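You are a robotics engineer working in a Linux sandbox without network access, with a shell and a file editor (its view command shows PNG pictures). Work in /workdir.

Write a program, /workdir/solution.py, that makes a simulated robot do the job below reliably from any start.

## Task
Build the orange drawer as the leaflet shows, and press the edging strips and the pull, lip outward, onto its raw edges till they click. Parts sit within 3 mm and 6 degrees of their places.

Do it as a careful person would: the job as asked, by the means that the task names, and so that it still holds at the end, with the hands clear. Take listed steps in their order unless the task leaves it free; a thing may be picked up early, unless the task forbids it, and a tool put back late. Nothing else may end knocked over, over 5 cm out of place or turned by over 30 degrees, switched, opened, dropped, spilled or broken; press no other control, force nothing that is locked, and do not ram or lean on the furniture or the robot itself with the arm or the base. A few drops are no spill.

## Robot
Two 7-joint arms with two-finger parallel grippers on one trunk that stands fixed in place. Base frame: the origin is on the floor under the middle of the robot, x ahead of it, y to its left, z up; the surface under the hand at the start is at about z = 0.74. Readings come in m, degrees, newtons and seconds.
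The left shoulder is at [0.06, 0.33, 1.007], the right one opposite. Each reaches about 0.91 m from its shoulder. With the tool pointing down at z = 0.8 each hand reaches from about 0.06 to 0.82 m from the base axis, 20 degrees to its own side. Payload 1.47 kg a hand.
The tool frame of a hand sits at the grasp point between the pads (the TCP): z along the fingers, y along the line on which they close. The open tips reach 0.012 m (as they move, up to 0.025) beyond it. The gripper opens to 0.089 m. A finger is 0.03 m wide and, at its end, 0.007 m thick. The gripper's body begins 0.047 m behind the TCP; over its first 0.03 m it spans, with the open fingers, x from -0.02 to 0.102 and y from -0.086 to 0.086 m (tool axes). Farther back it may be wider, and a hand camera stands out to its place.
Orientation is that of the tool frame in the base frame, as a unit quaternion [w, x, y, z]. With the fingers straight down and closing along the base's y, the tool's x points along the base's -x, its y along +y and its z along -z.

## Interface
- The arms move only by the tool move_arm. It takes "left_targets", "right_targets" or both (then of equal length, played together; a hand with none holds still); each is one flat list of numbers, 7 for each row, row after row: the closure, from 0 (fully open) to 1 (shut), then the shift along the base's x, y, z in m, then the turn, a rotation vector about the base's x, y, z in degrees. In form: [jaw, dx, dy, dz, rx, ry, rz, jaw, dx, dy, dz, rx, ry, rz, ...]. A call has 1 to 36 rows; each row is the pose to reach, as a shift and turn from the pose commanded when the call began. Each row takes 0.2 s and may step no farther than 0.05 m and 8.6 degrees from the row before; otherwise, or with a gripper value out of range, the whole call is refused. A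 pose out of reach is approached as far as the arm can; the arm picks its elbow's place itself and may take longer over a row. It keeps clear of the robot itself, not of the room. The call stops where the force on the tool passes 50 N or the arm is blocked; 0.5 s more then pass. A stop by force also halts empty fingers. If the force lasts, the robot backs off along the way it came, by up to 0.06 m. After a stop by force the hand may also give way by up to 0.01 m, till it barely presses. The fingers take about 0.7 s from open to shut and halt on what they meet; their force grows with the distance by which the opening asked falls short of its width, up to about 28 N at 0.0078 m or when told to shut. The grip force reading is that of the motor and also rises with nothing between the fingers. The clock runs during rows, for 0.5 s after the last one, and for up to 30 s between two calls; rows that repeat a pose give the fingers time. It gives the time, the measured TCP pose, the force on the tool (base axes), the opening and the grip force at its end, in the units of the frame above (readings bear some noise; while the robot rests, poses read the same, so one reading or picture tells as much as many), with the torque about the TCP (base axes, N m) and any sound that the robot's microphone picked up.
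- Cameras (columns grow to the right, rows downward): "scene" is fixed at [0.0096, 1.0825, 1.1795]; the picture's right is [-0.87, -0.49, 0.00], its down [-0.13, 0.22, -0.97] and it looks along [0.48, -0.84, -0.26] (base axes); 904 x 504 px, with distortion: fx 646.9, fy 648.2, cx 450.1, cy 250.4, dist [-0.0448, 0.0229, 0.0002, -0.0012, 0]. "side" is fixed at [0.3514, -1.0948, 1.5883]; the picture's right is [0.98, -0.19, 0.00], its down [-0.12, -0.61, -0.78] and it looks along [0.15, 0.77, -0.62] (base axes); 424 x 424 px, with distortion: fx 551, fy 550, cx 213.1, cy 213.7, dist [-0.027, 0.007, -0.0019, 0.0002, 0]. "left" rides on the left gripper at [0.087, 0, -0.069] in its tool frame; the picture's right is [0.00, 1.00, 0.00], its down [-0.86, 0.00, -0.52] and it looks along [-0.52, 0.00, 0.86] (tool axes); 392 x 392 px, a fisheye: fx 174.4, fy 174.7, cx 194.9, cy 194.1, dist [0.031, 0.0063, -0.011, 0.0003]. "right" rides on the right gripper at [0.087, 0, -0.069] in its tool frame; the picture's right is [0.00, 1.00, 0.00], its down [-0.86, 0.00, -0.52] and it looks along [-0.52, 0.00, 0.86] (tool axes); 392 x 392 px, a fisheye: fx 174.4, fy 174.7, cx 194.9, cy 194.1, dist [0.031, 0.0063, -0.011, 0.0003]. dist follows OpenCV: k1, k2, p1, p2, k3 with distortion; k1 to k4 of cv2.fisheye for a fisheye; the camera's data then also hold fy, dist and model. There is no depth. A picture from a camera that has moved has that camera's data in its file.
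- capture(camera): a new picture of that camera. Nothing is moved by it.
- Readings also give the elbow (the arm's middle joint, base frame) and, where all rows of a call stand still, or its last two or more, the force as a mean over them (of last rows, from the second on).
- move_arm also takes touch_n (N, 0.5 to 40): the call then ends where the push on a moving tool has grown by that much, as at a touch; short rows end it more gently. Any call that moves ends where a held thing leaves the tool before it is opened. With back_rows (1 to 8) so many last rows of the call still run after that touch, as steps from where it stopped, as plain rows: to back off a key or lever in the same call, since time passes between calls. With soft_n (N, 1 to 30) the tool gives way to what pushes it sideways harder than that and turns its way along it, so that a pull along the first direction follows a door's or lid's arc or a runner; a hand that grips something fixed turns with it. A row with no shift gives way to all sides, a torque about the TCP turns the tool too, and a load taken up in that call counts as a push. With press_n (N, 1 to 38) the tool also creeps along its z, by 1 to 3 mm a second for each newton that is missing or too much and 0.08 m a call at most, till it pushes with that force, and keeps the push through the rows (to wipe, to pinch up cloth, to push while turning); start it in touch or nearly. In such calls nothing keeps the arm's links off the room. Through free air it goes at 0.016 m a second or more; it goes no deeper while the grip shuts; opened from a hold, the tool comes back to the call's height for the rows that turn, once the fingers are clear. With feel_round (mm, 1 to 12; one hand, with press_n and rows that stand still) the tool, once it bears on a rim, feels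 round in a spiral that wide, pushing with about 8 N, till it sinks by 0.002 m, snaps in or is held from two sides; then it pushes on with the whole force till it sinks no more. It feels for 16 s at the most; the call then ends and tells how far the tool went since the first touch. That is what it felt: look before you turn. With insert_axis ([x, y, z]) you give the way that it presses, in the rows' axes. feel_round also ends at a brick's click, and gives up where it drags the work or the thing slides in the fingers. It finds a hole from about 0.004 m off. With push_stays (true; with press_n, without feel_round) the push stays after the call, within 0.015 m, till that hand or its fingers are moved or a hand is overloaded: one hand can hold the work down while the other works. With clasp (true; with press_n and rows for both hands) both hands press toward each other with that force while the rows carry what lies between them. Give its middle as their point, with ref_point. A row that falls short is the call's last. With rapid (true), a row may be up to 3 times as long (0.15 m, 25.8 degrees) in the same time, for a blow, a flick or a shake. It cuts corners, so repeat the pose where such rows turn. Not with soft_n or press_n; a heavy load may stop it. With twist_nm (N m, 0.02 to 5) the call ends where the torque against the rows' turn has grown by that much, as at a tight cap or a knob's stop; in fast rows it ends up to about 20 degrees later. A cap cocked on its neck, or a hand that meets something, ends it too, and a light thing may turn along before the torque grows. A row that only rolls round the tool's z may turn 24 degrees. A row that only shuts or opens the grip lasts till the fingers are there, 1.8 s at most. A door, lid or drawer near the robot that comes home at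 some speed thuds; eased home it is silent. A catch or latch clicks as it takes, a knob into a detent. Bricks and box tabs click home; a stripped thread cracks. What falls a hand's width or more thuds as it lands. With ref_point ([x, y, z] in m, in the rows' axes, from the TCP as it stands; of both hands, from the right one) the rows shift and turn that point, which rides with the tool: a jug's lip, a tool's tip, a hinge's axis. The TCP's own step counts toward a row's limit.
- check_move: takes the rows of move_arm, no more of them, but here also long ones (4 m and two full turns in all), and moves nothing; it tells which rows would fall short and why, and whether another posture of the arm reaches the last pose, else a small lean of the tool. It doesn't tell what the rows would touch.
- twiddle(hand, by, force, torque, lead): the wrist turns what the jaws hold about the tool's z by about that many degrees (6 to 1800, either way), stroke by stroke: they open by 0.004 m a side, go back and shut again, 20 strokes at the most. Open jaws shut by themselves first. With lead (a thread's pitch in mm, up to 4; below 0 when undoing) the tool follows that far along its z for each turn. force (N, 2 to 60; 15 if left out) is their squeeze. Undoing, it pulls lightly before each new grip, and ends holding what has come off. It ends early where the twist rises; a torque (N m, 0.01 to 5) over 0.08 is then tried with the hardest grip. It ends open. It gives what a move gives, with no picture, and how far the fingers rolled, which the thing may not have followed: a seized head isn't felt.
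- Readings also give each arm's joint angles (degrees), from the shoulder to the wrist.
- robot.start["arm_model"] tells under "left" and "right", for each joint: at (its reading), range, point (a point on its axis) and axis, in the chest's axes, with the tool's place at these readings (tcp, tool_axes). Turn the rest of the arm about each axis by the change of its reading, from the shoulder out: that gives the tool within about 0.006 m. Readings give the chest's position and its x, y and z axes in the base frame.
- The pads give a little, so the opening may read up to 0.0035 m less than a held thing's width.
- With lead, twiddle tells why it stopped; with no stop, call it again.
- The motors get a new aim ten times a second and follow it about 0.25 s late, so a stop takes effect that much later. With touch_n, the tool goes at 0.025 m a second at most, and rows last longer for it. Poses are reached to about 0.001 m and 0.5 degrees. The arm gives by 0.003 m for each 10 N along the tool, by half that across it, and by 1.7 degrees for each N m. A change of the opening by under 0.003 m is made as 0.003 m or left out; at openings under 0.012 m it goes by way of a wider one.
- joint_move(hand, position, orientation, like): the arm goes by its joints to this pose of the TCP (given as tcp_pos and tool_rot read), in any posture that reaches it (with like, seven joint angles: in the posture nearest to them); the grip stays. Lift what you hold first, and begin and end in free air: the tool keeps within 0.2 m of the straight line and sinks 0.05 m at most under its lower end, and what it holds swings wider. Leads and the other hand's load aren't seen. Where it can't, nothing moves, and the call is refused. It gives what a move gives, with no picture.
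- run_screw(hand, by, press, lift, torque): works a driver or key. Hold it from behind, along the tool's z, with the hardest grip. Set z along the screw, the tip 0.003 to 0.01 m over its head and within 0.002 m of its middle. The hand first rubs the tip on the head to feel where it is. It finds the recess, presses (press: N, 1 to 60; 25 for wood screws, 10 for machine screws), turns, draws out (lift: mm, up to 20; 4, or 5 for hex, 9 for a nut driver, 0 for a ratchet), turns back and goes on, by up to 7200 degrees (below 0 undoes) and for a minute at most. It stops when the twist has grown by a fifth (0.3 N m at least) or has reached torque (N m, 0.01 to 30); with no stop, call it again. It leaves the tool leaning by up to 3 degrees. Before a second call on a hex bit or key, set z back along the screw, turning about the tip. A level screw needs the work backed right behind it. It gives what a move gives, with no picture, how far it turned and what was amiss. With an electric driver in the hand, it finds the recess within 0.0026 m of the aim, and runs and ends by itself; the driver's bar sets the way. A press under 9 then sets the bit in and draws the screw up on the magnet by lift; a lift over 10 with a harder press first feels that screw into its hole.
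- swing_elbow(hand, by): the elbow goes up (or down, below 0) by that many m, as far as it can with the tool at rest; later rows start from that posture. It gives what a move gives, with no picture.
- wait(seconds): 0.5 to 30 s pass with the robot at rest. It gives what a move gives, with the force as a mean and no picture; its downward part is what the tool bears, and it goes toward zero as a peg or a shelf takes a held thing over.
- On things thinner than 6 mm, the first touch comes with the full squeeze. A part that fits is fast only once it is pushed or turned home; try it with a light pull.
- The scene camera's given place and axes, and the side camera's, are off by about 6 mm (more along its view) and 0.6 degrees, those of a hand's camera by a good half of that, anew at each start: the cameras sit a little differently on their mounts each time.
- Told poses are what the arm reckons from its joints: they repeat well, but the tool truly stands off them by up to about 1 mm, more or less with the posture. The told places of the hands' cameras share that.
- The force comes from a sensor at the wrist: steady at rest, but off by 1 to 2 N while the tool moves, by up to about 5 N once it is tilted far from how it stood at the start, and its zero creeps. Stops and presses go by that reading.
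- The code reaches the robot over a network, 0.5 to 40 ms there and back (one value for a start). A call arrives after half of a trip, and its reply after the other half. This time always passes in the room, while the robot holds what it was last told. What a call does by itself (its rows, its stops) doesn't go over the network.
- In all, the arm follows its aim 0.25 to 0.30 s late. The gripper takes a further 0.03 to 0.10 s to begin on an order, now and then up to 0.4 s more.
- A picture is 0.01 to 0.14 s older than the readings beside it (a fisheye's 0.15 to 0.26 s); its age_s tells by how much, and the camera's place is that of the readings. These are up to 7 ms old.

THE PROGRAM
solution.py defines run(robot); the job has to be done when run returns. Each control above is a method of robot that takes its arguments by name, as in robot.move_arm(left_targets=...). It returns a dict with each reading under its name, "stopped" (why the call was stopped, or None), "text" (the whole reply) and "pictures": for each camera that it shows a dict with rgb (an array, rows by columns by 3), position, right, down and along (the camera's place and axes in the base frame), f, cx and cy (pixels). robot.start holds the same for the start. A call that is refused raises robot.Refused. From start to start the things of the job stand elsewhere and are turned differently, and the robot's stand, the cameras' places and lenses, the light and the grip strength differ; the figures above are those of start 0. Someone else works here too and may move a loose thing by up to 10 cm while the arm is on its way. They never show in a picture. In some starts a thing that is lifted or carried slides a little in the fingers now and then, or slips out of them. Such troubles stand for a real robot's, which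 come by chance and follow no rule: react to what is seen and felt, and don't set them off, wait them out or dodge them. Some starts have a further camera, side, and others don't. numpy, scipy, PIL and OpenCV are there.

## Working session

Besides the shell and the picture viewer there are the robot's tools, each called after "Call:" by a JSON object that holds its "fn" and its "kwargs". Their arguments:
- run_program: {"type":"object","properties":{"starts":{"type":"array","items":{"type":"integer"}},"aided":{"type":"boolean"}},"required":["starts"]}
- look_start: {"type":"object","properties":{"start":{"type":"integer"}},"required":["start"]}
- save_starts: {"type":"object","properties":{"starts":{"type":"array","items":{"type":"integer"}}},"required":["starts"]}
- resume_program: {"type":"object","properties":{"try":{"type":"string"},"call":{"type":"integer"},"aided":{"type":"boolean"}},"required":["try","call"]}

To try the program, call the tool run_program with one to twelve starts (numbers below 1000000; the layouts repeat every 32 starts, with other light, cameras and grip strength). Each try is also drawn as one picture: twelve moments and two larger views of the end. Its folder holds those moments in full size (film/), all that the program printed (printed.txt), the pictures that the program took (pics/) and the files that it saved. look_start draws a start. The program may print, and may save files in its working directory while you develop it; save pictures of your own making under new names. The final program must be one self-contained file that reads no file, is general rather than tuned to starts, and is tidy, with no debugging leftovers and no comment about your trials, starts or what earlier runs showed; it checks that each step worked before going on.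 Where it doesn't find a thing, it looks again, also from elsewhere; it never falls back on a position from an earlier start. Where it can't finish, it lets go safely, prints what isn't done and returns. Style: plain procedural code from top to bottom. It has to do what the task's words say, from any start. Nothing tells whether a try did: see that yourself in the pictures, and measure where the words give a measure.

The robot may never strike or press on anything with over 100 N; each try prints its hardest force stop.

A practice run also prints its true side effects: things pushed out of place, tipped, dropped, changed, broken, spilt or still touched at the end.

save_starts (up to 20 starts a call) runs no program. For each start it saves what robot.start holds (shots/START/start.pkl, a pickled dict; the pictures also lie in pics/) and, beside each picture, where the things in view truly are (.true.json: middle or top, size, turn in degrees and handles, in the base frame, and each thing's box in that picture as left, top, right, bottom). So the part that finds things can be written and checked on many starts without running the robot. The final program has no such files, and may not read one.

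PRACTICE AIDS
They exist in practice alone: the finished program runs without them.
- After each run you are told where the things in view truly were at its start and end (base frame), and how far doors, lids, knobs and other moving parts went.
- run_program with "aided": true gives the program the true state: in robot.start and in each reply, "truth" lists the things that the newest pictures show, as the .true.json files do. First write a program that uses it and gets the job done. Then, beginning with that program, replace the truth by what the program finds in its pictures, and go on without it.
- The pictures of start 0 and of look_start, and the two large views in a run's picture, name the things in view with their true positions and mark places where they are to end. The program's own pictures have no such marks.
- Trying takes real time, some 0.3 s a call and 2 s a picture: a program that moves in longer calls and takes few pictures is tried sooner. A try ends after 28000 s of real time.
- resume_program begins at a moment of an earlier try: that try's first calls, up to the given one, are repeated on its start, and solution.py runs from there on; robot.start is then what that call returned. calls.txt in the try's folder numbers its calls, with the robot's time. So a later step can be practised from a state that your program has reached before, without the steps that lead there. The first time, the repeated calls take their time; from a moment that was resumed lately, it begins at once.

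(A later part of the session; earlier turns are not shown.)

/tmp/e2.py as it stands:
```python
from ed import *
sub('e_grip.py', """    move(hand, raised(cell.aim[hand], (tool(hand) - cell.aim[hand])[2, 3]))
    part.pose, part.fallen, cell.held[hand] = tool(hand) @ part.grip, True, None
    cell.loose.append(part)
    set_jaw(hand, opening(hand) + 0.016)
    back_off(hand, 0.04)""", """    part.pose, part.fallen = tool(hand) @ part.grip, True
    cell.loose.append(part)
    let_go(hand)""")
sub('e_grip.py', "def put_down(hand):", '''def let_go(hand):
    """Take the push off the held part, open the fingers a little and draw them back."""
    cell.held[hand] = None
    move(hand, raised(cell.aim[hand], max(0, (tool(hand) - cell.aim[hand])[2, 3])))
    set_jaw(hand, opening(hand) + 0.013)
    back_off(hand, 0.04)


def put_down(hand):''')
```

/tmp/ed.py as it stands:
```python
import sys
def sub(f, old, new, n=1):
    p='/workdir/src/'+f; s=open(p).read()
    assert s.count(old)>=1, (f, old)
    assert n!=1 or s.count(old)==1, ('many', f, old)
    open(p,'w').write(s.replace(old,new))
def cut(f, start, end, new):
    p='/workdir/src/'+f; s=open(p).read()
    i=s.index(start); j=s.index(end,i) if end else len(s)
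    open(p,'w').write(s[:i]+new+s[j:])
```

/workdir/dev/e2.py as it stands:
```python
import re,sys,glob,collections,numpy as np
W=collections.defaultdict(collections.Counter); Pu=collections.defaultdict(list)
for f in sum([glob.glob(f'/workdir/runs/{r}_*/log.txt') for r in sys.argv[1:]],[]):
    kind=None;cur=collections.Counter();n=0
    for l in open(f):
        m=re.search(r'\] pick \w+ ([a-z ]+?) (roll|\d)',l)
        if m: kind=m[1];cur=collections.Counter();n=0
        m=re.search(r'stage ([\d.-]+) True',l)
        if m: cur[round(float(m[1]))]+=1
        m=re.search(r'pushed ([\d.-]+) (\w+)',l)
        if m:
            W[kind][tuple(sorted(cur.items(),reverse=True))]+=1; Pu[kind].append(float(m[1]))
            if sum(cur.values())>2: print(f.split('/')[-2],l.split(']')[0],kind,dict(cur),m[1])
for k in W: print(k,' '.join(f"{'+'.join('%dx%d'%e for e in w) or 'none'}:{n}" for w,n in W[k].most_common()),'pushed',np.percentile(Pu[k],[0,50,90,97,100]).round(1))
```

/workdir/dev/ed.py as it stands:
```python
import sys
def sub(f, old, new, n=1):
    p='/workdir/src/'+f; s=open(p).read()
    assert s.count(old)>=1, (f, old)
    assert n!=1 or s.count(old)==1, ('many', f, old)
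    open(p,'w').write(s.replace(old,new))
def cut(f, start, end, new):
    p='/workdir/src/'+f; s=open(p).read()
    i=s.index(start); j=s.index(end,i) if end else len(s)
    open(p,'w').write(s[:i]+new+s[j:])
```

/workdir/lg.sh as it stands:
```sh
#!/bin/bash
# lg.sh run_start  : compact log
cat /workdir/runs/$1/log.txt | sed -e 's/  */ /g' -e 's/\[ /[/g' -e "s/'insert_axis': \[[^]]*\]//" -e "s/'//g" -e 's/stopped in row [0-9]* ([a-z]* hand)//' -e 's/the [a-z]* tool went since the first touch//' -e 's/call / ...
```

Call:
{"fn": "run_program", "kwargs": {"starts": [35,41,46,48,49,50,52,55,56,57,58,59], "aided": true}}

```text
start 35: the program ran to its end; ended at 925 s after 537 calls; force stops 0; side effects: none; picture: runs/018_start35/film.png
truly, at the start (base frame, m): drawer bottom middle [0.646, -0.009, 0.753], turned -138.0 degrees; orange drawer front middle [0.73, 0.265, 0.775], turned -90.0 degrees; long drawer back middle [0.675, 0.257, 0.771], turned -90.0 degrees; slotted drawer side middle [0.62, 0.265, 0.771], turned -90.0 degrees; slotted drawer side middle [0.565, 0.265, 0.771], turned -90.0 degrees; long divider middle [0.749, -0.315, 0.765], turned -90.0 degrees; long divider middle [0.788, -0.315, 0.765], turned -90.0 degrees; short divider middle [0.632, -0.315, 0.765], turned -90.0 degrees; short divider middle [0.671, -0.315, 0.765], turned -90.0 degrees; short divider middle [0.71, -0.315, 0.765], turned -90.0 degrees; short edging strip middle [0.449, -0.352, 0.747], turned -90.0 degrees; short edging strip middle [0.554, -0.315, 0.761], turned -90.0 degrees; long edging strip middle [0.593, -0.315, 0.761], turned -90.0 degrees; edge pull strip middle [0.509, 0.265, 0.761], turned -90.0 degrees
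truly, at the end (base frame, m): drawer bottom middle [0.564, -0.01, 0.753], turned -138.0 degrees; orange drawer front middle [0.511, 0.049, 0.785], turned 42.0 degrees; long drawer back middle [0.616, -0.068, 0.781], turned 42.0 degrees; slotted drawer side middle [0.491, -0.076, 0.781], turned -48.0 degrees; slotted drawer side middle [0.637, 0.055, 0.781], turned 132.0 degrees; long divider middle [0.58, -0.028, 0.775], turned -138.0 degrees; long divider middle [0.548, 0.007, 0.775], turned -138.0 degrees; short divider middle [0.564, -0.01, 0.775], turned 132.0 degrees; short divider middle [0.599, 0.02, 0.775], turned 132.0 degrees; short divider middle [0.529, -0.041, 0.775], turned 132.0 degrees; short edging strip middle [0.491, -0.076, 0.808], turned -48.0 degrees; short edging strip middle [0.637, 0.055, 0.808], turned 132.0 degrees; long edging strip middle [0.616, -0.068, 0.808], turned -138.0 degrees; edge pull strip middle [0.507, 0.054, 0.816], turned -138.0 degrees
The arm keeps its posture: it found no way there; nothing moved
The drawer is built.

start 41: the program ran to its end; ended at 1101 s after 640 calls; force stops 0; side effects: none; picture: runs/018_start41/film.png
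truly, at the start (base frame, m): drawer bottom middle [0.572, 0.102, 0.753], turned 29.0 degrees; orange drawer front middle [0.692, 0.469, 0.769], turned 84.0 degrees; long drawer back middle [0.573, 0.498, 0.77], turned -87.0 degrees; slotted drawer side middle [0.52, 0.415, 0.771], turned -90.0 degrees; slotted drawer side middle [0.465, 0.415, 0.771], turned -90.0 degrees; long divider middle [0.649, -0.165, 0.765], turned -90.0 degrees; long divider middle [0.688, -0.165, 0.765], turned -90.0 degrees; short divider middle [0.532, -0.165, 0.765], turned -90.0 degrees; short divider middle [0.571, -0.165, 0.765], turned -90.0 degrees; short divider middle [0.61, -0.165, 0.765], turned -90.0 degrees; short edging strip middle [0.379, -0.016, 0.747], turned 106.0 degrees; short edging strip middle [0.454, -0.165, 0.761], turned -90.0 degrees; long edging strip middle [0.376, -0.211, 0.748], turned 94.0 degrees; edge pull strip middle [0.409, 0.415, 0.761], turned -90.0 degrees; leaflet middle [0.877, 0.133, 0.873], turned -90.0 degrees
truly, at the end (base frame, m): drawer bottom middle [0.477, 0.103, 0.753], turned 32.0 degrees; orange drawer front middle [0.518, 0.035, 0.785], turned 32.0 degrees; long drawer back middle [0.436, 0.169, 0.781], turned -148.0 degrees; slotted drawer side middle [0.56, 0.154, 0.781], turned 122.0 degrees; slotted drawer side middle [0.393, 0.052, 0.781], turned -58.0 degrees; long divider middle [0.464, 0.123, 0.775], turned -148.0 degrees; long divider middle [0.489, 0.083, 0.775], turned -148.0 degrees; short divider middle [0.476, 0.103, 0.775], turned -58.0 degrees; short divider middle [0.437, 0.079, 0.775], turned -58.0 degrees; short divider middle [0.516, 0.127, 0.775], turned -58.0 degrees; short edging strip middle [0.393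, 0.052, 0.808], turned 122.0 degrees; short edging strip middle [0.56, 0.154, 0.808], turned -59.0 degrees; long edging strip middle [0.436, 0.169, 0.808], turned 32.0 degrees; edge pull strip middle [0.521, 0.03, 0.816], turned 32.0 degrees
Trouble: the short strip is no longer where it was seen
The drawer is built.

start 46: the program ran to its end; ended at 967 s after 541 calls; force stops 0; side effects: none; picture: runs/018_start46/film.png
truly, at the start (base frame, m): drawer bottom middle [0.474, -0.039, 0.753], turned -5.0 degrees; orange drawer front middle [0.58, 0.265, 0.775], turned -90.0 degrees; long drawer back middle [0.663, 0.292, 0.765], turned -65.0 degrees; slotted drawer side middle [0.312, 0.038, 0.765], turned 82.0 degrees; slotted drawer side middle [0.48, 0.373, 0.765], turned 6.0 degrees; long divider middle [0.599, -0.315, 0.765], turned -90.0 degrees; long divider middle [0.638, -0.315, 0.765], turned -90.0 degrees; short divider middle [0.482, -0.315, 0.765], turned -90.0 degrees; short divider middle [0.521, -0.315, 0.765], turned -90.0 degrees; short divider middle [0.56, -0.315, 0.765], turned -90.0 degrees; short edging strip middle [0.365, -0.315, 0.761], turned -90.0 degrees; short edging strip middle [0.404, -0.315, 0.761], turned -90.0 degrees; long edging strip middle [0.453, -0.189, 0.747], turned -163.0 degrees; edge pull strip middle [0.359, 0.265, 0.761], turned -90.0 degrees; leaflet middle [0.822, -0.05, 0.873], turned -79.0 degrees
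truly, at the end (base frame, m): drawer bottom middle [0.475, -0.038, 0.753], turned -5.0 degrees; orange drawer front middle [0.468, -0.117, 0.785], turned -5.0 degrees; long drawer back middle [0.481, 0.04, 0.781], turned -5.0 degrees; slotted drawer side middle [0.377, -0.031, 0.781], turned -95.0 degrees; slotted drawer side middle [0.572, -0.046, 0.781], turned 85.0 degrees; long divider middle [0.477, -0.015, 0.775], turned 175.0 degrees; long divider middle [0.473, -0.062, 0.775], turned 175.0 degrees; short divider middle [0.475, -0.038, 0.775], turned -95.0 degrees; short divider middle [0.429, -0.035, 0.775], turned -95.0 degrees; short divider middle [0.521, -0.042, 0.775], turned -95.0 degrees; short edging strip middle [0.572, -0.046, 0.808], turned -95.0 degrees; short edging strip middle [0.377, -0.031, 0.808], turned -95.0 degrees; long edging strip middle [0.481, 0.04, 0.808], turned 175.0 degrees; edge pull strip middle [0.468, -0.124, 0.816], turned -5.0 degrees
The drawer is built.

start 48: the program ran to its end; ended at 919 s after 532 calls; force stops 0; side effects: none; picture: runs/018_start48/film.png
truly, at the start (base frame, m): drawer bottom middle [0.505, 0.058, 0.753], turned -9.0 degrees; orange drawer front middle [0.58, 0.365, 0.775], turned -90.0 degrees; long drawer back middle [0.635, 0.288, 0.765], turned 85.0 degrees; slotted drawer side middle [0.47, 0.365, 0.771], turned -90.0 degrees; slotted drawer side middle [0.415, 0.365, 0.771], turned -90.0 degrees; long divider middle [0.599, -0.215, 0.765], turned -90.0 degrees; long divider middle [0.638, -0.215, 0.765], turned -90.0 degrees; short divider middle [0.482, -0.215, 0.765], turned -90.0 degrees; short divider middle [0.521, -0.215, 0.765], turned -90.0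 degrees; short divider middle [0.56, -0.215, 0.765], turned -90.0 degrees; short edging strip middle [0.317, 0.001, 0.747], turned 98.0 degrees; short edging strip middle [0.404, -0.215, 0.761], turned -90.0 degrees; long edging strip middle [0.413, -0.312, 0.747], turned -1.0 degrees; edge pull strip middle [0.359, 0.365, 0.761], turned -90.0 degrees; leaflet middle [0.784, 0.164, 0.873], turned -95.0 degrees
truly, at the end (base frame, m): drawer bottom middle [0.505, 0.059, 0.753], turned -9.0 degrees; orange drawer front middle [0.493, -0.019, 0.785], turned 171.0 degrees; long drawer back middle [0.518, 0.136, 0.781], turned -9.0 degrees; slotted drawer side middle [0.408, 0.075, 0.781], turned -99.0 degrees; slotted drawer side middle [0.602, 0.044, 0.781], turned 81.0 degrees; long divider middle [0.508, 0.082, 0.775], turned 171.0 degrees; long divider middle [0.501, 0.036, 0.775], turned 171.0 degrees; short divider middle [0.46, 0.067, 0.775], turned -99.0 degrees; short divider middle [0.505, 0.059, 0.775], turned -99.0 degrees; short divider middle [0.55, 0.052, 0.775], turned -99.0 degrees; short edging strip middle [0.408, 0.075, 0.808], turned 81.0 degrees; short edging strip middle [0.602, 0.044, 0.808], turned -99.0 degrees; long edging strip middle [0.518, 0.136, 0.808], turned -9.0 degrees; edge pull strip middle [0.492, -0.025, 0.816], turned -9.0 degrees
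The drawer is built.

start 49: the program ran to its end; ended at 1270 s after 724 calls; force stops 0; side effects: none; picture: runs/018_start49/film.png
truly, at the start (base frame, m): drawer bottom middle [0.602, 0.062, 0.753], turned 15.0 degrees; orange drawer front middle [0.719, 0.369, 0.773], turned 1.0 degrees; long drawer back middle [0.576, 0.368, 0.771], turned -90.0 degrees; slotted drawer side middle [0.705, 0.271, 0.765], turned 30.0 degrees; slotted drawer side middle [0.465, 0.365, 0.771], turned -90.0 degrees; long divider middle [0.649, -0.215, 0.765], turned -90.0 degrees; long divider middle [0.688, -0.215, 0.765], turned -90.0 degrees; short divider middle [0.532, -0.215, 0.765], turned -90.0 degrees; short divider middle [0.571, -0.215, 0.765], turned -90.0 degrees; short divider middle [0.61, -0.215, 0.765], turned -90.0 degrees; short edging strip middle [0.383, -0.242, 0.754], turned -108.0 degrees; short edging strip middle [0.394, -0.05, 0.747], turned -49.0 degrees; long edging strip middle [0.493, -0.215, 0.761], turned -90.0 degrees; edge pull strip middle [0.409, 0.365, 0.761], turned -90.0 degrees
truly, at the end (base frame, m): drawer bottom middle [0.52, 0.061, 0.753], turned 18.0 degrees; orange drawer front middle [0.544, -0.014, 0.785], turned 18.0 degrees; long drawer back middle [0.496, 0.136, 0.781], turned -162.0 degrees; slotted drawer side middle [0.613, 0.092, 0.781], turned 108.0 degrees; slotted drawer side middle [0.427, 0.031, 0.781], turned -72.0 degrees; long divider middle [0.512, 0.084, 0.775], turned -162.0 degrees; long divider middle [0.527, 0.039, 0.775], turned -162.0 degrees; short divider middle [0.52, 0.062, 0.775], turned -72.0 degrees; short divider middle [0.476, 0.047, 0.775], turned -72.0 degrees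; short divider middle [0.564, 0.076, 0.775], turned -72.0 degrees; short edging strip middle [0.613, 0.092, 0.808], turned -72.0 degrees; short edging strip middle [0.427, 0.031, 0.808], turned 108.0 degrees; long edging strip middle [0.496, 0.136, 0.808], turned -162.0 degrees; edge pull strip middle [0.546, -0.02, 0.816], turned 18.0 degrees
Trouble: the fingers did not get round the short strip
Trouble: the fingers did not get round the short strip
The drawer is built.

start 50: the program ran to its end; ended at 1052 s after 612 calls; force stops 0; side effects: none; picture: runs/018_start50/film.png
truly, at the start (base frame, m): drawer bottom middle [0.384, 0.097, 0.753], turned -52.0 degrees; orange drawer front middle [0.48, 0.415, 0.775], turned -90.0 degrees; long drawer back middle [0.425, 0.415, 0.771], turned -90.0 degrees; slotted drawer side middle [0.571, 0.202, 0.765], turned 93.0 degrees; slotted drawer side middle [0.552, 0.454, 0.765], turned 71.0 degrees; long divider middle [0.499, -0.165, 0.765], turned -90.0 degrees; long divider middle [0.538, -0.165, 0.765], turned -90.0 degrees; short divider middle [0.382, -0.165, 0.765], turned -90.0 degrees; short divider middle [0.421, -0.151, 0.765], turned -90.0 degrees; short divider middle [0.46, -0.165, 0.765], turned -90.0 degrees; short edging strip middle [0.207, -0.127, 0.747], turned -83.0 degrees; short edging strip middle [0.304, -0.165, 0.761], turned -90.0 degrees; long edging strip middle [0.343, -0.165, 0.761], turned -90.0 degrees; edge pull strip middle [0.259, 0.415, 0.761], turned -90.0 degrees; leaflet middle [0.754, 0.112, 0.873], turned -96.0 degrees
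truly, at the end (base frame, m): drawer bottom middle [0.385, 0.097, 0.753], turned -52.0 degrees; orange drawer front middle [0.324, 0.048, 0.785], turned 128.0 degrees; long drawer back middle [0.446, 0.145, 0.781], turned 128.0 degrees; slotted drawer side middle [0.325, 0.174, 0.781], turned -142.0 degrees; slotted drawer side middle [0.446, 0.02, 0.781], turned 38.0 degrees; long divider middle [0.404, 0.112, 0.775], turned -52.0 degrees; long divider middle [0.367, 0.083, 0.775], turned -52.0 degrees; short divider middle [0.357, 0.133, 0.775], turned -142.0 degrees; short divider middle [0.385, 0.097, 0.775], turned -142.0 degrees; short divider middle [0.414, 0.061, 0.775], turned -142.0 degrees; short edging strip middle [0.446, 0.02, 0.808], turned -142.0 degrees; short edging strip middle [0.325, 0.174, 0.808], turned -142.0 degrees; long edging strip middle [0.446, 0.145, 0.808], turned -52.0 degrees; edge pull strip middle [0.318, 0.044, 0.816], turned -52.0 degrees
Trouble: the long divider slipped out of the fingers
The drawer is built.

start 52: the program ran to its end; ended at 1146 s after 647 calls; force stops 0; side effects: none; picture: runs/018_start52/film.png
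truly, at the start (base frame, m): drawer bottom middle [0.55, 0.113, 0.753], turned 178.0 degrees; orange drawer front middle [0.745, 0.496, 0.769], turned -54.0 degrees; long drawer back middle [0.727, 0.227, 0.765], turned 91.0 degrees; slotted drawer side middle [0.52, 0.415, 0.771], turned -90.0 degrees; slotted drawer side middle [0.464, 0.327, 0.769], turned -92.0 degrees; long divider middle [0.649, -0.165, 0.765], turned -90.0 degrees; long divider middle [0.688, -0.165, 0.765], turned -90.0 degrees; short divider middle [0.532, -0.165, 0.765], turned -90.0 degrees; short divider middle [0.571, -0.165, 0.765], turned -90.0 degrees; short divider middle [0.61, -0.165, 0.765], turned -90.0 degrees; short edging strip middle [0.4, 0.05, 0.747], turned -79.0 degrees; short edging strip middle [0.406, -0.257, 0.747], turned 150.0 degrees; long edging strip middle [0.56, -0.023, 0.747], turned 178.0 degrees; edge pull strip middle [0.409, 0.415, 0.761], turned -90.0 degrees
truly, at the end (base frame, m): drawer bottom middle [0.5, 0.11, 0.753], turned 178.0 degrees; orange drawer front middle [0.503, 0.189, 0.785], turned -2.0 degrees; long drawer back middle [0.498, 0.032, 0.781], turned 178.0 degrees; slotted drawer side middle [0.402, 0.113, 0.781], turned -92.0 degrees; slotted drawer side middle [0.598, 0.107, 0.781], turned 88.0 degrees; long divider middle [0.499, 0.087, 0.775], turned 178.0 degrees; long divider middle [0.501, 0.134, 0.775], turned 178.0 degrees; short divider middle [0.5, 0.11, 0.775], turned -92.0 degrees; short divider middle [0.546, 0.109, 0.775], turned -92.0 degrees; short divider middle [0.454, 0.111, 0.775], turned -92.0 degrees; short edging strip middle [0.598, 0.107, 0.808], turned -92.0 degrees; short edging strip middle [0.402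, 0.113, 0.808], turned -92.0 degrees; long edging strip middle [0.498, 0.032, 0.808], turned 178.0 degrees; edge pull strip middle [0.503, 0.195, 0.816], turned 178.0 degrees
Trouble: the pull has not clicked
The drawer is built.

start 55: the program ran to its end; ended at 966 s after 544 calls; force stops 0; side effects: none; picture: runs/018_start55/film.png
truly, at the start (base frame, m): drawer bottom middle [0.502, 0.11, 0.753], turned 112.0 degrees; orange drawer front middle [0.691, 0.274, 0.769], turned 94.0 degrees; long drawer back middle [0.575, 0.415, 0.771], turned -90.0 degrees; slotted drawer side middle [0.52, 0.415, 0.771], turned -90.0 degrees; slotted drawer side middle [0.675, 0.495, 0.765], turned 15.0 degrees; long divider middle [0.649, -0.165, 0.765], turned -90.0 degrees; long divider middle [0.688, -0.165, 0.765], turned -90.0 degrees; short divider middle [0.532, -0.165, 0.765], turned -90.0 degrees; short divider middle [0.571, -0.165, 0.765], turned -90.0 degrees; short divider middle [0.61, -0.165, 0.765], turned -90.0 degrees; short edging strip middle [0.371, -0.109, 0.748], turned -99.0 degrees; short edging strip middle [0.7, 0.02, 0.747], turned -86.0 degrees; long edging strip middle [0.493, -0.165, 0.761], turned -90.0 degrees; edge pull strip middle [0.409, 0.415, 0.761], turned -90.0 degrees; leaflet middle [0.881, 0.109, 0.873], turned -82.0 degrees
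truly, at the end (base frame, m): drawer bottom middle [0.504, 0.111, 0.753], turned 112.0 degrees; orange drawer front middle [0.577, 0.141, 0.785], turned 112.0 degrees; long drawer back middle [0.431, 0.082, 0.781], turned 112.0 degrees; slotted drawer side middle [0.54, 0.02, 0.781], turned 22.0 degrees; slotted drawer side middle [0.467, 0.202, 0.781], turned -158.0 degrees; long divider middle [0.482, 0.102, 0.775], turned -68.0 degrees; long divider middle [0.526, 0.12, 0.775], turned -68.0 degrees; short divider middle [0.504, 0.111, 0.775], turned -158.0 degrees; short divider middle [0.521, 0.069, 0.775], turned -158.0 degrees; short divider middle [0.487, 0.154, 0.775], turned -158.0 degrees; short edging strip middle [0.467, 0.202, 0.808], turned -158.0 degrees; short edging strip middle [0.54, 0.02, 0.808], turned -158.0 degrees; long edging strip middle [0.431, 0.082, 0.808], turned -68.0 degrees; edge pull strip middle [0.583, 0.143, 0.816], turned 112.0 degrees
The drawer is built.

start 56: the program ran to its end; ended at 1102 s after 594 calls; force stops 0; side effects: none; picture: runs/018_start56/film.png
truly, at the start (base frame, m): drawer bottom middle [0.625, -0.019, 0.753], turned 11.0 degrees; orange drawer front middle [0.828, 0.357, 0.769], turned 114.0 degrees; long drawer back middle [0.675, 0.315, 0.771], turned -90.0 degrees; slotted drawer side middle [0.62, 0.315, 0.771], turned -90.0 degrees; slotted drawer side middle [0.565, 0.315, 0.771], turned -90.0 degrees; long divider middle [0.749, -0.265, 0.765], turned -90.0 degrees; long divider middle [0.788, -0.265, 0.765], turned -90.0 degrees; short divider middle [0.632, -0.265, 0.765], turned -90.0 degrees; short divider middle [0.671, -0.265, 0.765], turned -90.0 degrees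; short divider middle [0.71, -0.265, 0.765], turned -90.0 degrees; short edging strip middle [0.515, -0.265, 0.761], turned -90.0 degrees; short edging strip middle [0.554, -0.265, 0.761], turned -90.0 degrees; long edging strip middle [0.593, -0.265, 0.761], turned -90.0 degrees; edge pull strip middle [0.509, 0.315, 0.761], turned -90.0 degrees
truly, at the end (base frame, m): drawer bottom middle [0.574, -0.02, 0.753], turned 11.0 degrees; orange drawer front middle [0.589, -0.098, 0.785], turned 11.0 degrees; long drawer back middle [0.559, 0.056, 0.781], turned 11.0 degrees; slotted drawer side middle [0.67, -0.001, 0.781], turned 101.0 degrees; slotted drawer side middle [0.478, -0.038, 0.781], turned -79.0 degrees; long divider middle [0.569, 0.003, 0.775], turned -169.0 degrees; long divider middle [0.578, -0.043, 0.775], turned -169.0 degrees; short divider middle [0.574, -0.02, 0.775], turned -79.0 degrees; short divider middle [0.529, -0.029, 0.775], turned -79.0 degrees; short divider middle [0.619, -0.011, 0.775], turned -79.0 degrees; short edging strip middle [0.67, -0.001, 0.808], turned -79.0 degrees; short edging strip middle [0.478, -0.038, 0.808], turned -79.0 degrees; long edging strip middle [0.559, 0.056, 0.808], turned -169.0 degrees; edge pull strip middle [0.59, -0.104, 0.816], turned 11.0 degrees
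Trouble: the side slipped out of the fingers
The drawer is built.

start 57: the program ran to its end; ended at 953 s after 546 calls; force stops 0; side effects: none; picture: runs/018_start57/film.png
truly, at the start (base frame, m): drawer bottom middle [0.512, 0.088, 0.753], turned 170.0 degrees; orange drawer front middle [0.622, 0.538, 0.769], turned 7.0 degrees; long drawer back middle [0.561, 0.226, 0.765], turned 175.0 degrees; slotted drawer side middle [0.52, 0.415, 0.771], turned -90.0 degrees; slotted drawer side middle [0.465, 0.415, 0.771], turned -90.0 degrees; long divider middle [0.649, -0.165, 0.765], turned -90.0 degrees; long divider middle [0.688, -0.165, 0.765], turned -90.0 degrees; short divider middle [0.532, -0.165, 0.765], turned -90.0 degrees; short divider middle [0.571, -0.165, 0.765], turned -90.0 degrees; short divider middle [0.61, -0.165, 0.765], turned -90.0 degrees; short edging strip middle [0.415, -0.165, 0.761], turned -90.0 degrees; short edging strip middle [0.454, -0.165, 0.761], turned -90.0 degrees; long edging strip middle [0.493, -0.165, 0.761], turned -90.0 degrees; edge pull strip middle [0.376, 0.327, 0.752], turned 83.0 degrees
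truly, at the end (base frame, m): drawer bottom middle [0.513, 0.09, 0.753], turned 170.0 degrees; orange drawer front middle [0.527, 0.168, 0.785], turned -10.0 degrees; long drawer back middle [0.5, 0.013, 0.781], turned 170.0 degrees; slotted drawer side middle [0.61, 0.073, 0.781], turned 80.0 degrees; slotted drawer side middle [0.416, 0.106, 0.781], turned -100.0 degrees; long divider middle [0.509, 0.066, 0.775], turned 170.0 degrees; long divider middle [0.517, 0.113, 0.775], turned 170.0 degrees; short divider middle [0.513, 0.09, 0.775], turned -100.0 degrees; short divider middle [0.559, 0.082, 0.775], turned -100.0 degrees; short divider middle [0.468, 0.097, 0.775], turned -100.0 degrees; short edging strip middle [0.416, 0.106, 0.808], turned -100.0 degrees; short edging strip middle [0.61, 0.073, 0.808], turned -100.0 degrees; long edging strip middle [0.5, 0.013, 0.808], turned 170.0 degrees; edge pull strip middle [0.528, 0.174, 0.816], turned 170.0 degrees
The drawer is built.

start 58: the program ran to its end; ended at 1321 s after 728 calls; force stops 0; side effects: none; picture: runs/018_start58/film.png
truly, at the start (base frame, m): drawer bottom middle [0.688, 0.109, 0.753], turned 78.0 degrees; orange drawer front middle [0.68, 0.415, 0.775], turned -90.0 degrees; long drawer back middle [0.625, 0.415, 0.771], turned -90.0 degrees; slotted drawer side middle [0.752, 0.378, 0.765], turned -115.0 degrees; slotted drawer side middle [0.412, 0.398, 0.765], turned 95.0 degrees; long divider middle [0.699, -0.165, 0.765], turned -90.0 degrees; long divider middle [0.738, -0.165, 0.765], turned -90.0 degrees; short divider middle [0.582, -0.165, 0.765], turned -90.0 degrees; short divider middle [0.621, -0.165, 0.765], turned -90.0 degrees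; short divider middle [0.66, -0.165, 0.765], turned -90.0 degrees; short edging strip middle [0.442, -0.012, 0.747], turned 100.0 degrees; short edging strip middle [0.412, -0.235, 0.747], turned 85.0 degrees; long edging strip middle [0.543, -0.165, 0.761], turned -90.0 degrees; edge pull strip middle [0.459, 0.415, 0.761], turned -90.0 degrees
truly, at the end (base frame, m): drawer bottom middle [0.48, 0.107, 0.753], turned 75.0 degrees; orange drawer front middle [0.556, 0.087, 0.785], turned 75.0 degrees; long drawer back middle [0.404, 0.127, 0.781], turned 75.0 degrees; slotted drawer side middle [0.504, 0.202, 0.781], turned 165.0 degrees; slotted drawer side middle [0.455, 0.012, 0.781], turned -15.0 degrees; long divider middle [0.457, 0.112, 0.775], turned -105.0 degrees; long divider middle [0.503, 0.101, 0.775], turned -105.0 degrees; short divider middle [0.48, 0.107, 0.775], turned 165.0 degrees; short divider middle [0.468, 0.062, 0.775], turned 165.0 degrees; short divider middle [0.492, 0.151, 0.775], turned 166.0 degrees; short edging strip middle [0.455, 0.012, 0.808], turned 165.0 degrees; short edging strip middle [0.504, 0.202, 0.808], turned -15.0 degrees; long edging strip middle [0.404, 0.127, 0.808], turned -105.0 degrees; edge pull strip middle [0.563, 0.085, 0.816], turned 75.0 degrees
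Trouble: the short strip is no longer where it was seen
The drawer is built.

start 59: the program ran to its end; ended at 940 s after 542 calls; force stops 0; side effects: none; picture: runs/018_start59/film.png
truly, at the start (base frame, m): drawer bottom middle [0.557, 0.1, 0.753], turned -173.0 degrees; orange drawer front middle [0.664, 0.349, 0.769], turned -91.0 degrees; long drawer back middle [0.575, 0.365, 0.771], turned -90.0 degrees; slotted drawer side middle [0.703, 0.272, 0.765], turned 89.0 degrees; slotted drawer side middle [0.465, 0.365, 0.771], turned -90.0 degrees; long divider middle [0.649, -0.215, 0.765], turned -90.0 degrees; long divider middle [0.688, -0.215, 0.765], turned -90.0 degrees; short divider middle [0.532, -0.215, 0.765], turned -90.0 degrees; short divider middle [0.571, -0.215, 0.765], turned -90.0 degrees; short divider middle [0.61, -0.215, 0.765], turned -90.0 degrees; short edging strip middle [0.415, -0.215, 0.761], turned -90.0 degrees; short edging strip middle [0.531, -0.086, 0.747], turned 162.0 degrees; long edging strip middle [0.373, -0.102, 0.747], turned 88.0 degrees; edge pull strip middle [0.409, 0.365, 0.761], turned -90.0 degrees; leaflet middle [0.845, 0.116, 0.873], turned -87.0 degrees
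truly, at the end (base frame, m): drawer bottom middle [0.495, 0.101, 0.753], turned -172.0 degrees; orange drawer front middle [0.484, 0.179, 0.785], turned -172.0 degrees; long drawer back middle [0.506, 0.024, 0.781], turned -172.0 degrees; slotted drawer side middle [0.398, 0.087, 0.781], turned -82.0 degrees; slotted drawer side middle [0.592, 0.115, 0.781], turned 98.0 degrees; long divider middle [0.498, 0.078, 0.775], turned -172.0 degrees; long divider middle [0.491, 0.125, 0.775], turned -172.0 degrees; short divider middle [0.495, 0.101, 0.775], turned -81.0 degrees; short divider middle [0.54, 0.108, 0.775], turned -82.0 degrees; short divider middle [0.449, 0.095, 0.775], turned -82.0 degrees; short edging strip middle [0.398, 0.087, 0.808], turned -82.0 degrees; short edging strip middle [0.592, 0.115, 0.808], turned -82.0 degrees; long edging strip middle [0.506, 0.024, 0.808], turned 8.0 degrees; edge pull strip middle [0.483, 0.186, 0.816], turned -172.0 degrees
The drawer is built.
```

```bash
cd /workdir && cp -r src dev/src_v18 && (cd dev; python3 e2.py 018); ./lg.sh 018_start52 | sed -n '/examined pull/,$p' | grep -E "held|  *drawer 0|stage|pushed|PRESSED|TROUBLE|examined|pick|snap" | cut -c1-120 | head -26; ./lg.sh 018_start49 | grep -B5 TROUBLE | grep -v checked | cut -c1-120
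```

```text
back 0x1:10 none:2 pushed [-0.5 -0.   1.3  1.4  1.4]
side none:12 0x1:9 0x2:3 pushed [-0.5  0.2  0.7  1.4  1.5]
front 0x1:8 none:3 0x2:1 pushed [-0.2  0.4  1.   1.6  1.9]
long divider none:17 40x1:4 40x1+6x1:3 pushed [-1.6 -0.2  0.2  0.4  0.4]
short divider 6x1:18 none:9 22x1+6x1:6 6x2:2 22x1:1 pushed [-1.2 -0.1  1.   1.3  2.4]
long strip none:11 3x1:1 pushed [-0.4  1.   2.5  2.9  3. ]
short strip none:19 3x1:4 3x2:1 pushed [0.5 1.5 2.1 4.1 4.2]
pull none:13 pushed [-0.8  0.8  2.   2.4  2.6]
[522 p118] examined pull 0.71 0.77 roll -1.56 margin 44
[522 p118] pick left pull roll 0 along 29.2 cost -0.55
[531 p121] held 0.56 0.78 [-1. -0.26 0.45 -0. -0.31 0.06]
[531 p121] drawer 0.74 0.75 [-0.15 -1.03 -0.06 -0.59]
[534 p122] held 0.58 0.81 [0.01 -0.1 0.19 0. -0.26 0.05]
[534 p122] drawer 0.75 0.76 [-1.16 0.16 1.16 0.01]
[535 p122] stage 13.0 False [-0.79 0.31 0.01 0.08]
[536 p122] stage 3.0 False [0.32 -0.16 0.71 0.08]
[537 p122] pushed -0.79 False
[541 p123] drawer 0.77 0.78 [-0.52 -0.5 -0.12 0.05]
[554 p123] PRESSED pull [0.4 0.45 0.3 ] False
[566 p123] PRESSED pull [0.18 0.44 0.26] False
[566 p123] TROUBLE the pull has not clicked
[594 p136] examined pull 0.7 0.57 roll -1.04 margin 33
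[604 p141] examined pull 0.76 0.34 roll -0.15 margin 39
[604 p141] pick left pull roll 0 along 11.2 cost -1.45
[613 p144] held 0.55 0.6 [0.83 -0.44 -0.44 0.01 -0.18 0.03]
[613 p144] drawer 0.74 0.72 [0.55 -0.15 -0.48 -0.23]
[616 p145] held 0.56 0.56 [0.1 -0.08 0.02 0.01 -0.32 -0.01]
[616 p145] drawer 0.8 0.82 [-0.34 0.28 0.42 -0.09]
[617 p145] stage 13.0 False [-0.81 -0.49 0.06 -0.07]
[618 p145] stage 3.0 False [0.67 0.17 0.06 -0.07]
[619 p145] pushed 0.76 False
[623 p146] drawer 0.74 0.76 [-0.34 -0.14 -0.36 0.01]
[627 p146] left {press_n: 28, } [503.5 188.3 847.8] [-3.3, 2.7, 30.3] [-0.02, 0.27, 0.0] 0.0 heard: snap
[636 p146] PRESSED pull [0.43 0.37 0.18] True
[527 p130] pick right short strip roll 0 along -36.0 cost 1.09
[530 p131] right {touch_n: 8} [370.8 -279.5 795.6] [0.9, -0.5, 0.1] [0.09, 0.12, -0.01] 23.7 
[532 p132] right {touch_n: 6} [371.2 -278.2 784. ] [0.2, -0.8, 1.5] [0.08, 0.1, -0.01] 23.7 : TOUCH
[534 p132] TROUBLE the fingers did not get round the short strip
--
[570 p150] pick right short strip roll 0 along -18.0 cost 2.0
[573 p151] right {touch_n: 8} [377.1 -262.6 798.1] [0.9, -0.2, 0.2] [0.06, 0.13, -0.02] 23.7 
[575 p152] right {touch_n: 6} [377.4 -261.4 785.8] [0.7, -0.4, 1.4] [0.06, 0.14, -0.01] 23.7 : TOUCH
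[577 p152] TROUBLE the fingers did not get round the short strip
```

View /workdir/runs/018_start48/film.png

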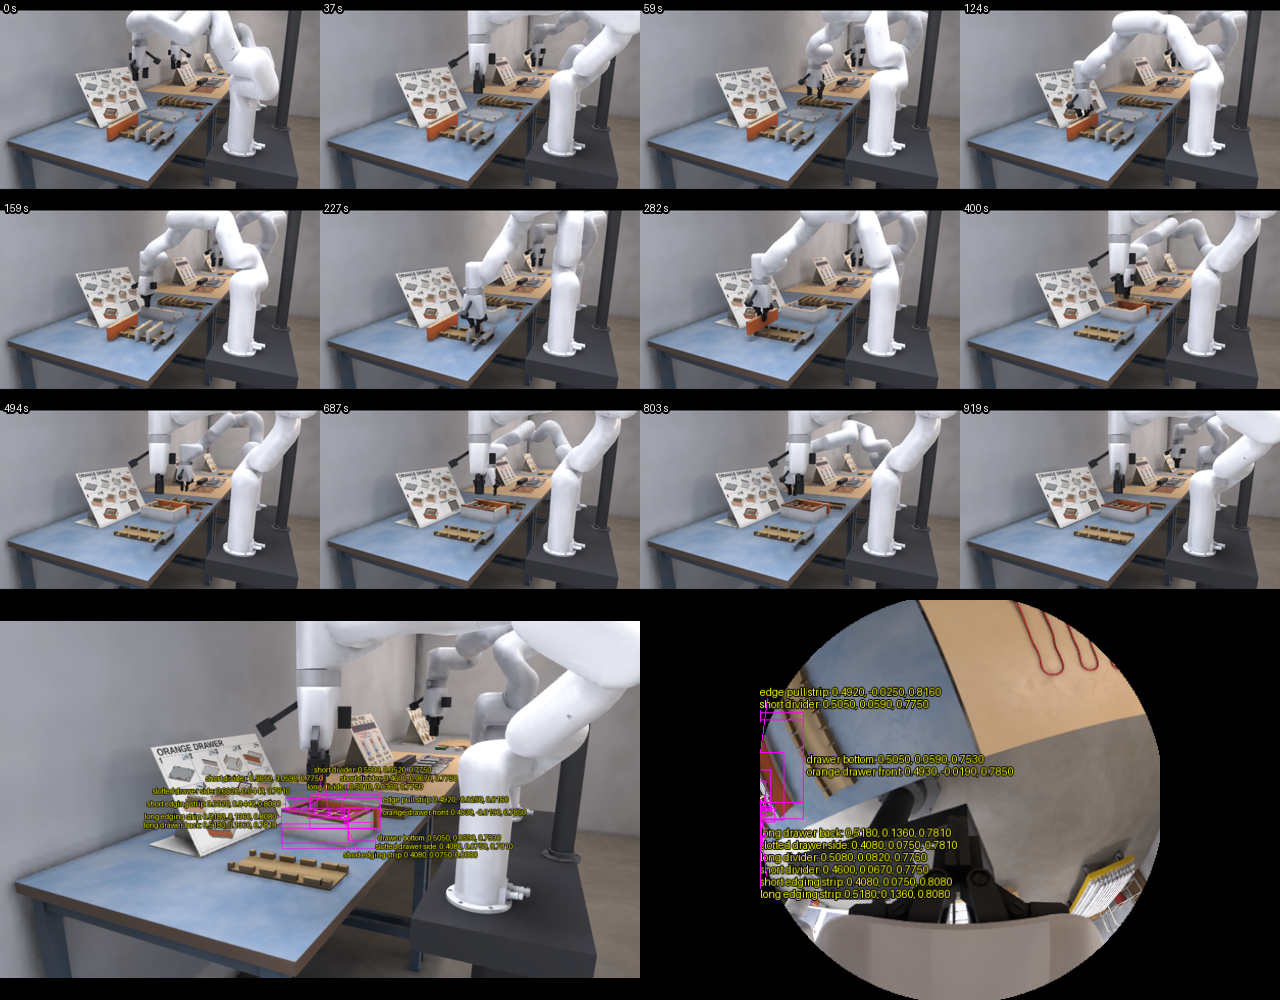

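```bash
cd /workdir && ls -la . src dev && cat mk.sh && wc -l src/*.py
```

```text
.:
total 124
drwxr-xr-x  9 agent agent  4096 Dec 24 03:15 .
drwxr-xr-x 22 root  root   4096 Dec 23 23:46 ..
drwxr-xr-x  5 agent agent  4096 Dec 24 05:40 dev
-rwxr-xr-x  1 agent agent   393 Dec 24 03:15 ent.sh
-rwxr-xr-x  1 agent agent   268 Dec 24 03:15 lg.sh
-rwxr-xr-x  1 agent agent   249 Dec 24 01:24 mk.sh
drwxr-xr-x  2 agent agent  4096 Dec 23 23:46 pics
drwxr-xr-x 87 agent agent  4096 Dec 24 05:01 runs
drwxr-xr-x 34 agent agent  4096 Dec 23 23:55 shots
-rwxr-xr-x  1 agent agent   259 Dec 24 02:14 sm.sh
-rw-r--r--  1 agent agent 71349 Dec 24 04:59 solution.py
drwxr-xr-x  2 agent agent  4096 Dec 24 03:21 src
drwxr-xr-x  3 agent agent  4096 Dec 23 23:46 start0
drwxr-xr-x  2 agent agent  4096 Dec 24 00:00 v

dev:
total 67868
drwxr-xr-x 5 agent agent     4096 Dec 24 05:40 .
drwxr-xr-x 9 agent agent     4096 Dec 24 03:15 ..
-rw-r--r-- 1 agent agent     3824 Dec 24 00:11 a_geom_old.py
-rw-r--r-- 1 agent agent 69280467 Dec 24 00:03 b4.pkl
-rw-r--r-- 1 agent agent     2532 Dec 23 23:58 base0.py
-rw-r--r-- 1 agent agent     2092 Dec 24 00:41 cal1.py
-rw-r--r-- 1 agent agent     1145 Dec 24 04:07 d1.py
-rw-r--r-- 1 agent agent      839 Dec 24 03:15 e1.py
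-rw-r--r-- 1 agent agent      895 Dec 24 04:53 e2.py
-rw-r--r-- 1 agent agent      380 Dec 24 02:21 ed.py
-rw-r--r-- 1 agent agent      806 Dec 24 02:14 f1.py
-rw-r--r-- 1 agent agent     1074 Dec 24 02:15 h1.py
-rw-r--r-- 1 agent agent      906 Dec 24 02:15 h2.py
-rw-r--r-- 1 agent agent      552 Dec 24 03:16 h3.py
-rw-r--r-- 1 agent agent      671 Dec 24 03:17 h4.py
-rw-r--r-- 1 agent agent      938 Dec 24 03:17 h5.py
-rw-r--r-- 1 agent agent      297 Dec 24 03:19 j1.py
-rw-r--r-- 1 agent agent     1083 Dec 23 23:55 lay.py
-rw-r--r-- 1 agent agent     1148 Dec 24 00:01 m0.py
-rw-r--r-- 1 agent agent     1234 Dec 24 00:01 m1.py
-rw-r--r-- 1 agent agent     1231 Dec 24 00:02 m2.py
-rw-r--r-- 1 agent agent      735 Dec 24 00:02 m3.py
-rw-r--r-- 1 agent agent     2073 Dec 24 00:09 m4.py
-rw-r--r-- 1 agent agent      852 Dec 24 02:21 names.py
-rw-r--r-- 1 agent agent     2012 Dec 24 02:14 off.py
-rw-r--r-- 1 agent agent      732 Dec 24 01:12 r1.py
-rw-r--r-- 1 agent agent     1813 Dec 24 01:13 r2.py
-rw-r--r-- 1 agent agent      669 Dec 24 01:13 r3.py
-rw-r--r-- 1 agent agent      894 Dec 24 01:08 s1.py
-rw-r--r-- 1 agent agent     1111 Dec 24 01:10 s2.py
-rw-r--r-- 1 agent agent     1152 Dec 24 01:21 s3.py
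-rw-r--r-- 1 agent agent      963 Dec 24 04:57 s4.py
drwxr-xr-x 2 agent agent     4096 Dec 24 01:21 src_v0
drwxr-xr-x 2 agent agent     4096 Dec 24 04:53 src_v17
drwxr-xr-x 2 agent agent     4096 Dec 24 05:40 src_v18
-rw-r--r-- 1 agent agent     5322 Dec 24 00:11 t1.py
-rw-r--r-- 1 agent agent      384 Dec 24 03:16 t2.py
-rw-r--r-- 1 agent agent     7249 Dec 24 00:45 t3.py
-rw-r--r-- 1 agent agent     1475 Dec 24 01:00 t4.py
-rw-r--r-- 1 agent agent     1104 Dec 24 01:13 t5.py
-rw-r--r-- 1 agent agent     1034 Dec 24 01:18 t6.py
-rw-r--r-- 1 agent agent      350 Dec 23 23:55 tr.py
-rw-r--r-- 1 agent agent      534 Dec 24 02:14 v1.py
-rw-r--r-- 1 agent agent      649 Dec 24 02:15 v2.py
-rw-r--r-- 1 agent agent      380 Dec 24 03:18 v3.py
-rw-r--r-- 1 agent agent      527 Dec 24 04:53 v4.py
-rw-r--r-- 1 agent agent     8721 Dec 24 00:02 vis0.py
-rw-r--r-- 1 agent agent      675 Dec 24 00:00 vw.py

src:
total 88
drwxr-xr-x 2 agent agent  4096 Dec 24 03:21 .
drwxr-xr-x 9 agent agent  4096 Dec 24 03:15 ..
-rw-r--r-- 1 agent agent  7142 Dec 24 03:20 a_geom.py
-rw-r--r-- 1 agent agent  8900 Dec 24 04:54 b_motion.py
-rw-r--r-- 1 agent agent 11840 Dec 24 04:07 c_vision.py
-rw-r--r-- 1 agent agent 12048 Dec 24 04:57 d_search.py
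-rw-r--r-- 1 agent agent 14569 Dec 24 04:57 e_grip.py
-rw-r--r-- 1 agent agent 13404 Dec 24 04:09 f_build.py
-rw-r--r-- 1 agent agent  3432 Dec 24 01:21 z_dev.py
#!/bin/bash
# dev build
cd /workdir; for f in src/[a-y]_*.py "$@" src/z_dev.py; do cat $f; echo; echo; done > solution.py; python3 -c "exec(open('solution.py').read())"; python3 -m pyflakes solution.py 2>/dev/null | grep -v -e 'redefinition' | head
  193 src/a_geom.py
  218 src/b_motion.py
  204 src/c_vision.py
  233 src/d_search.py
  279 src/e_grip.py
  301 src/f_build.py
   51 src/z_dev.py
 1479 total
```

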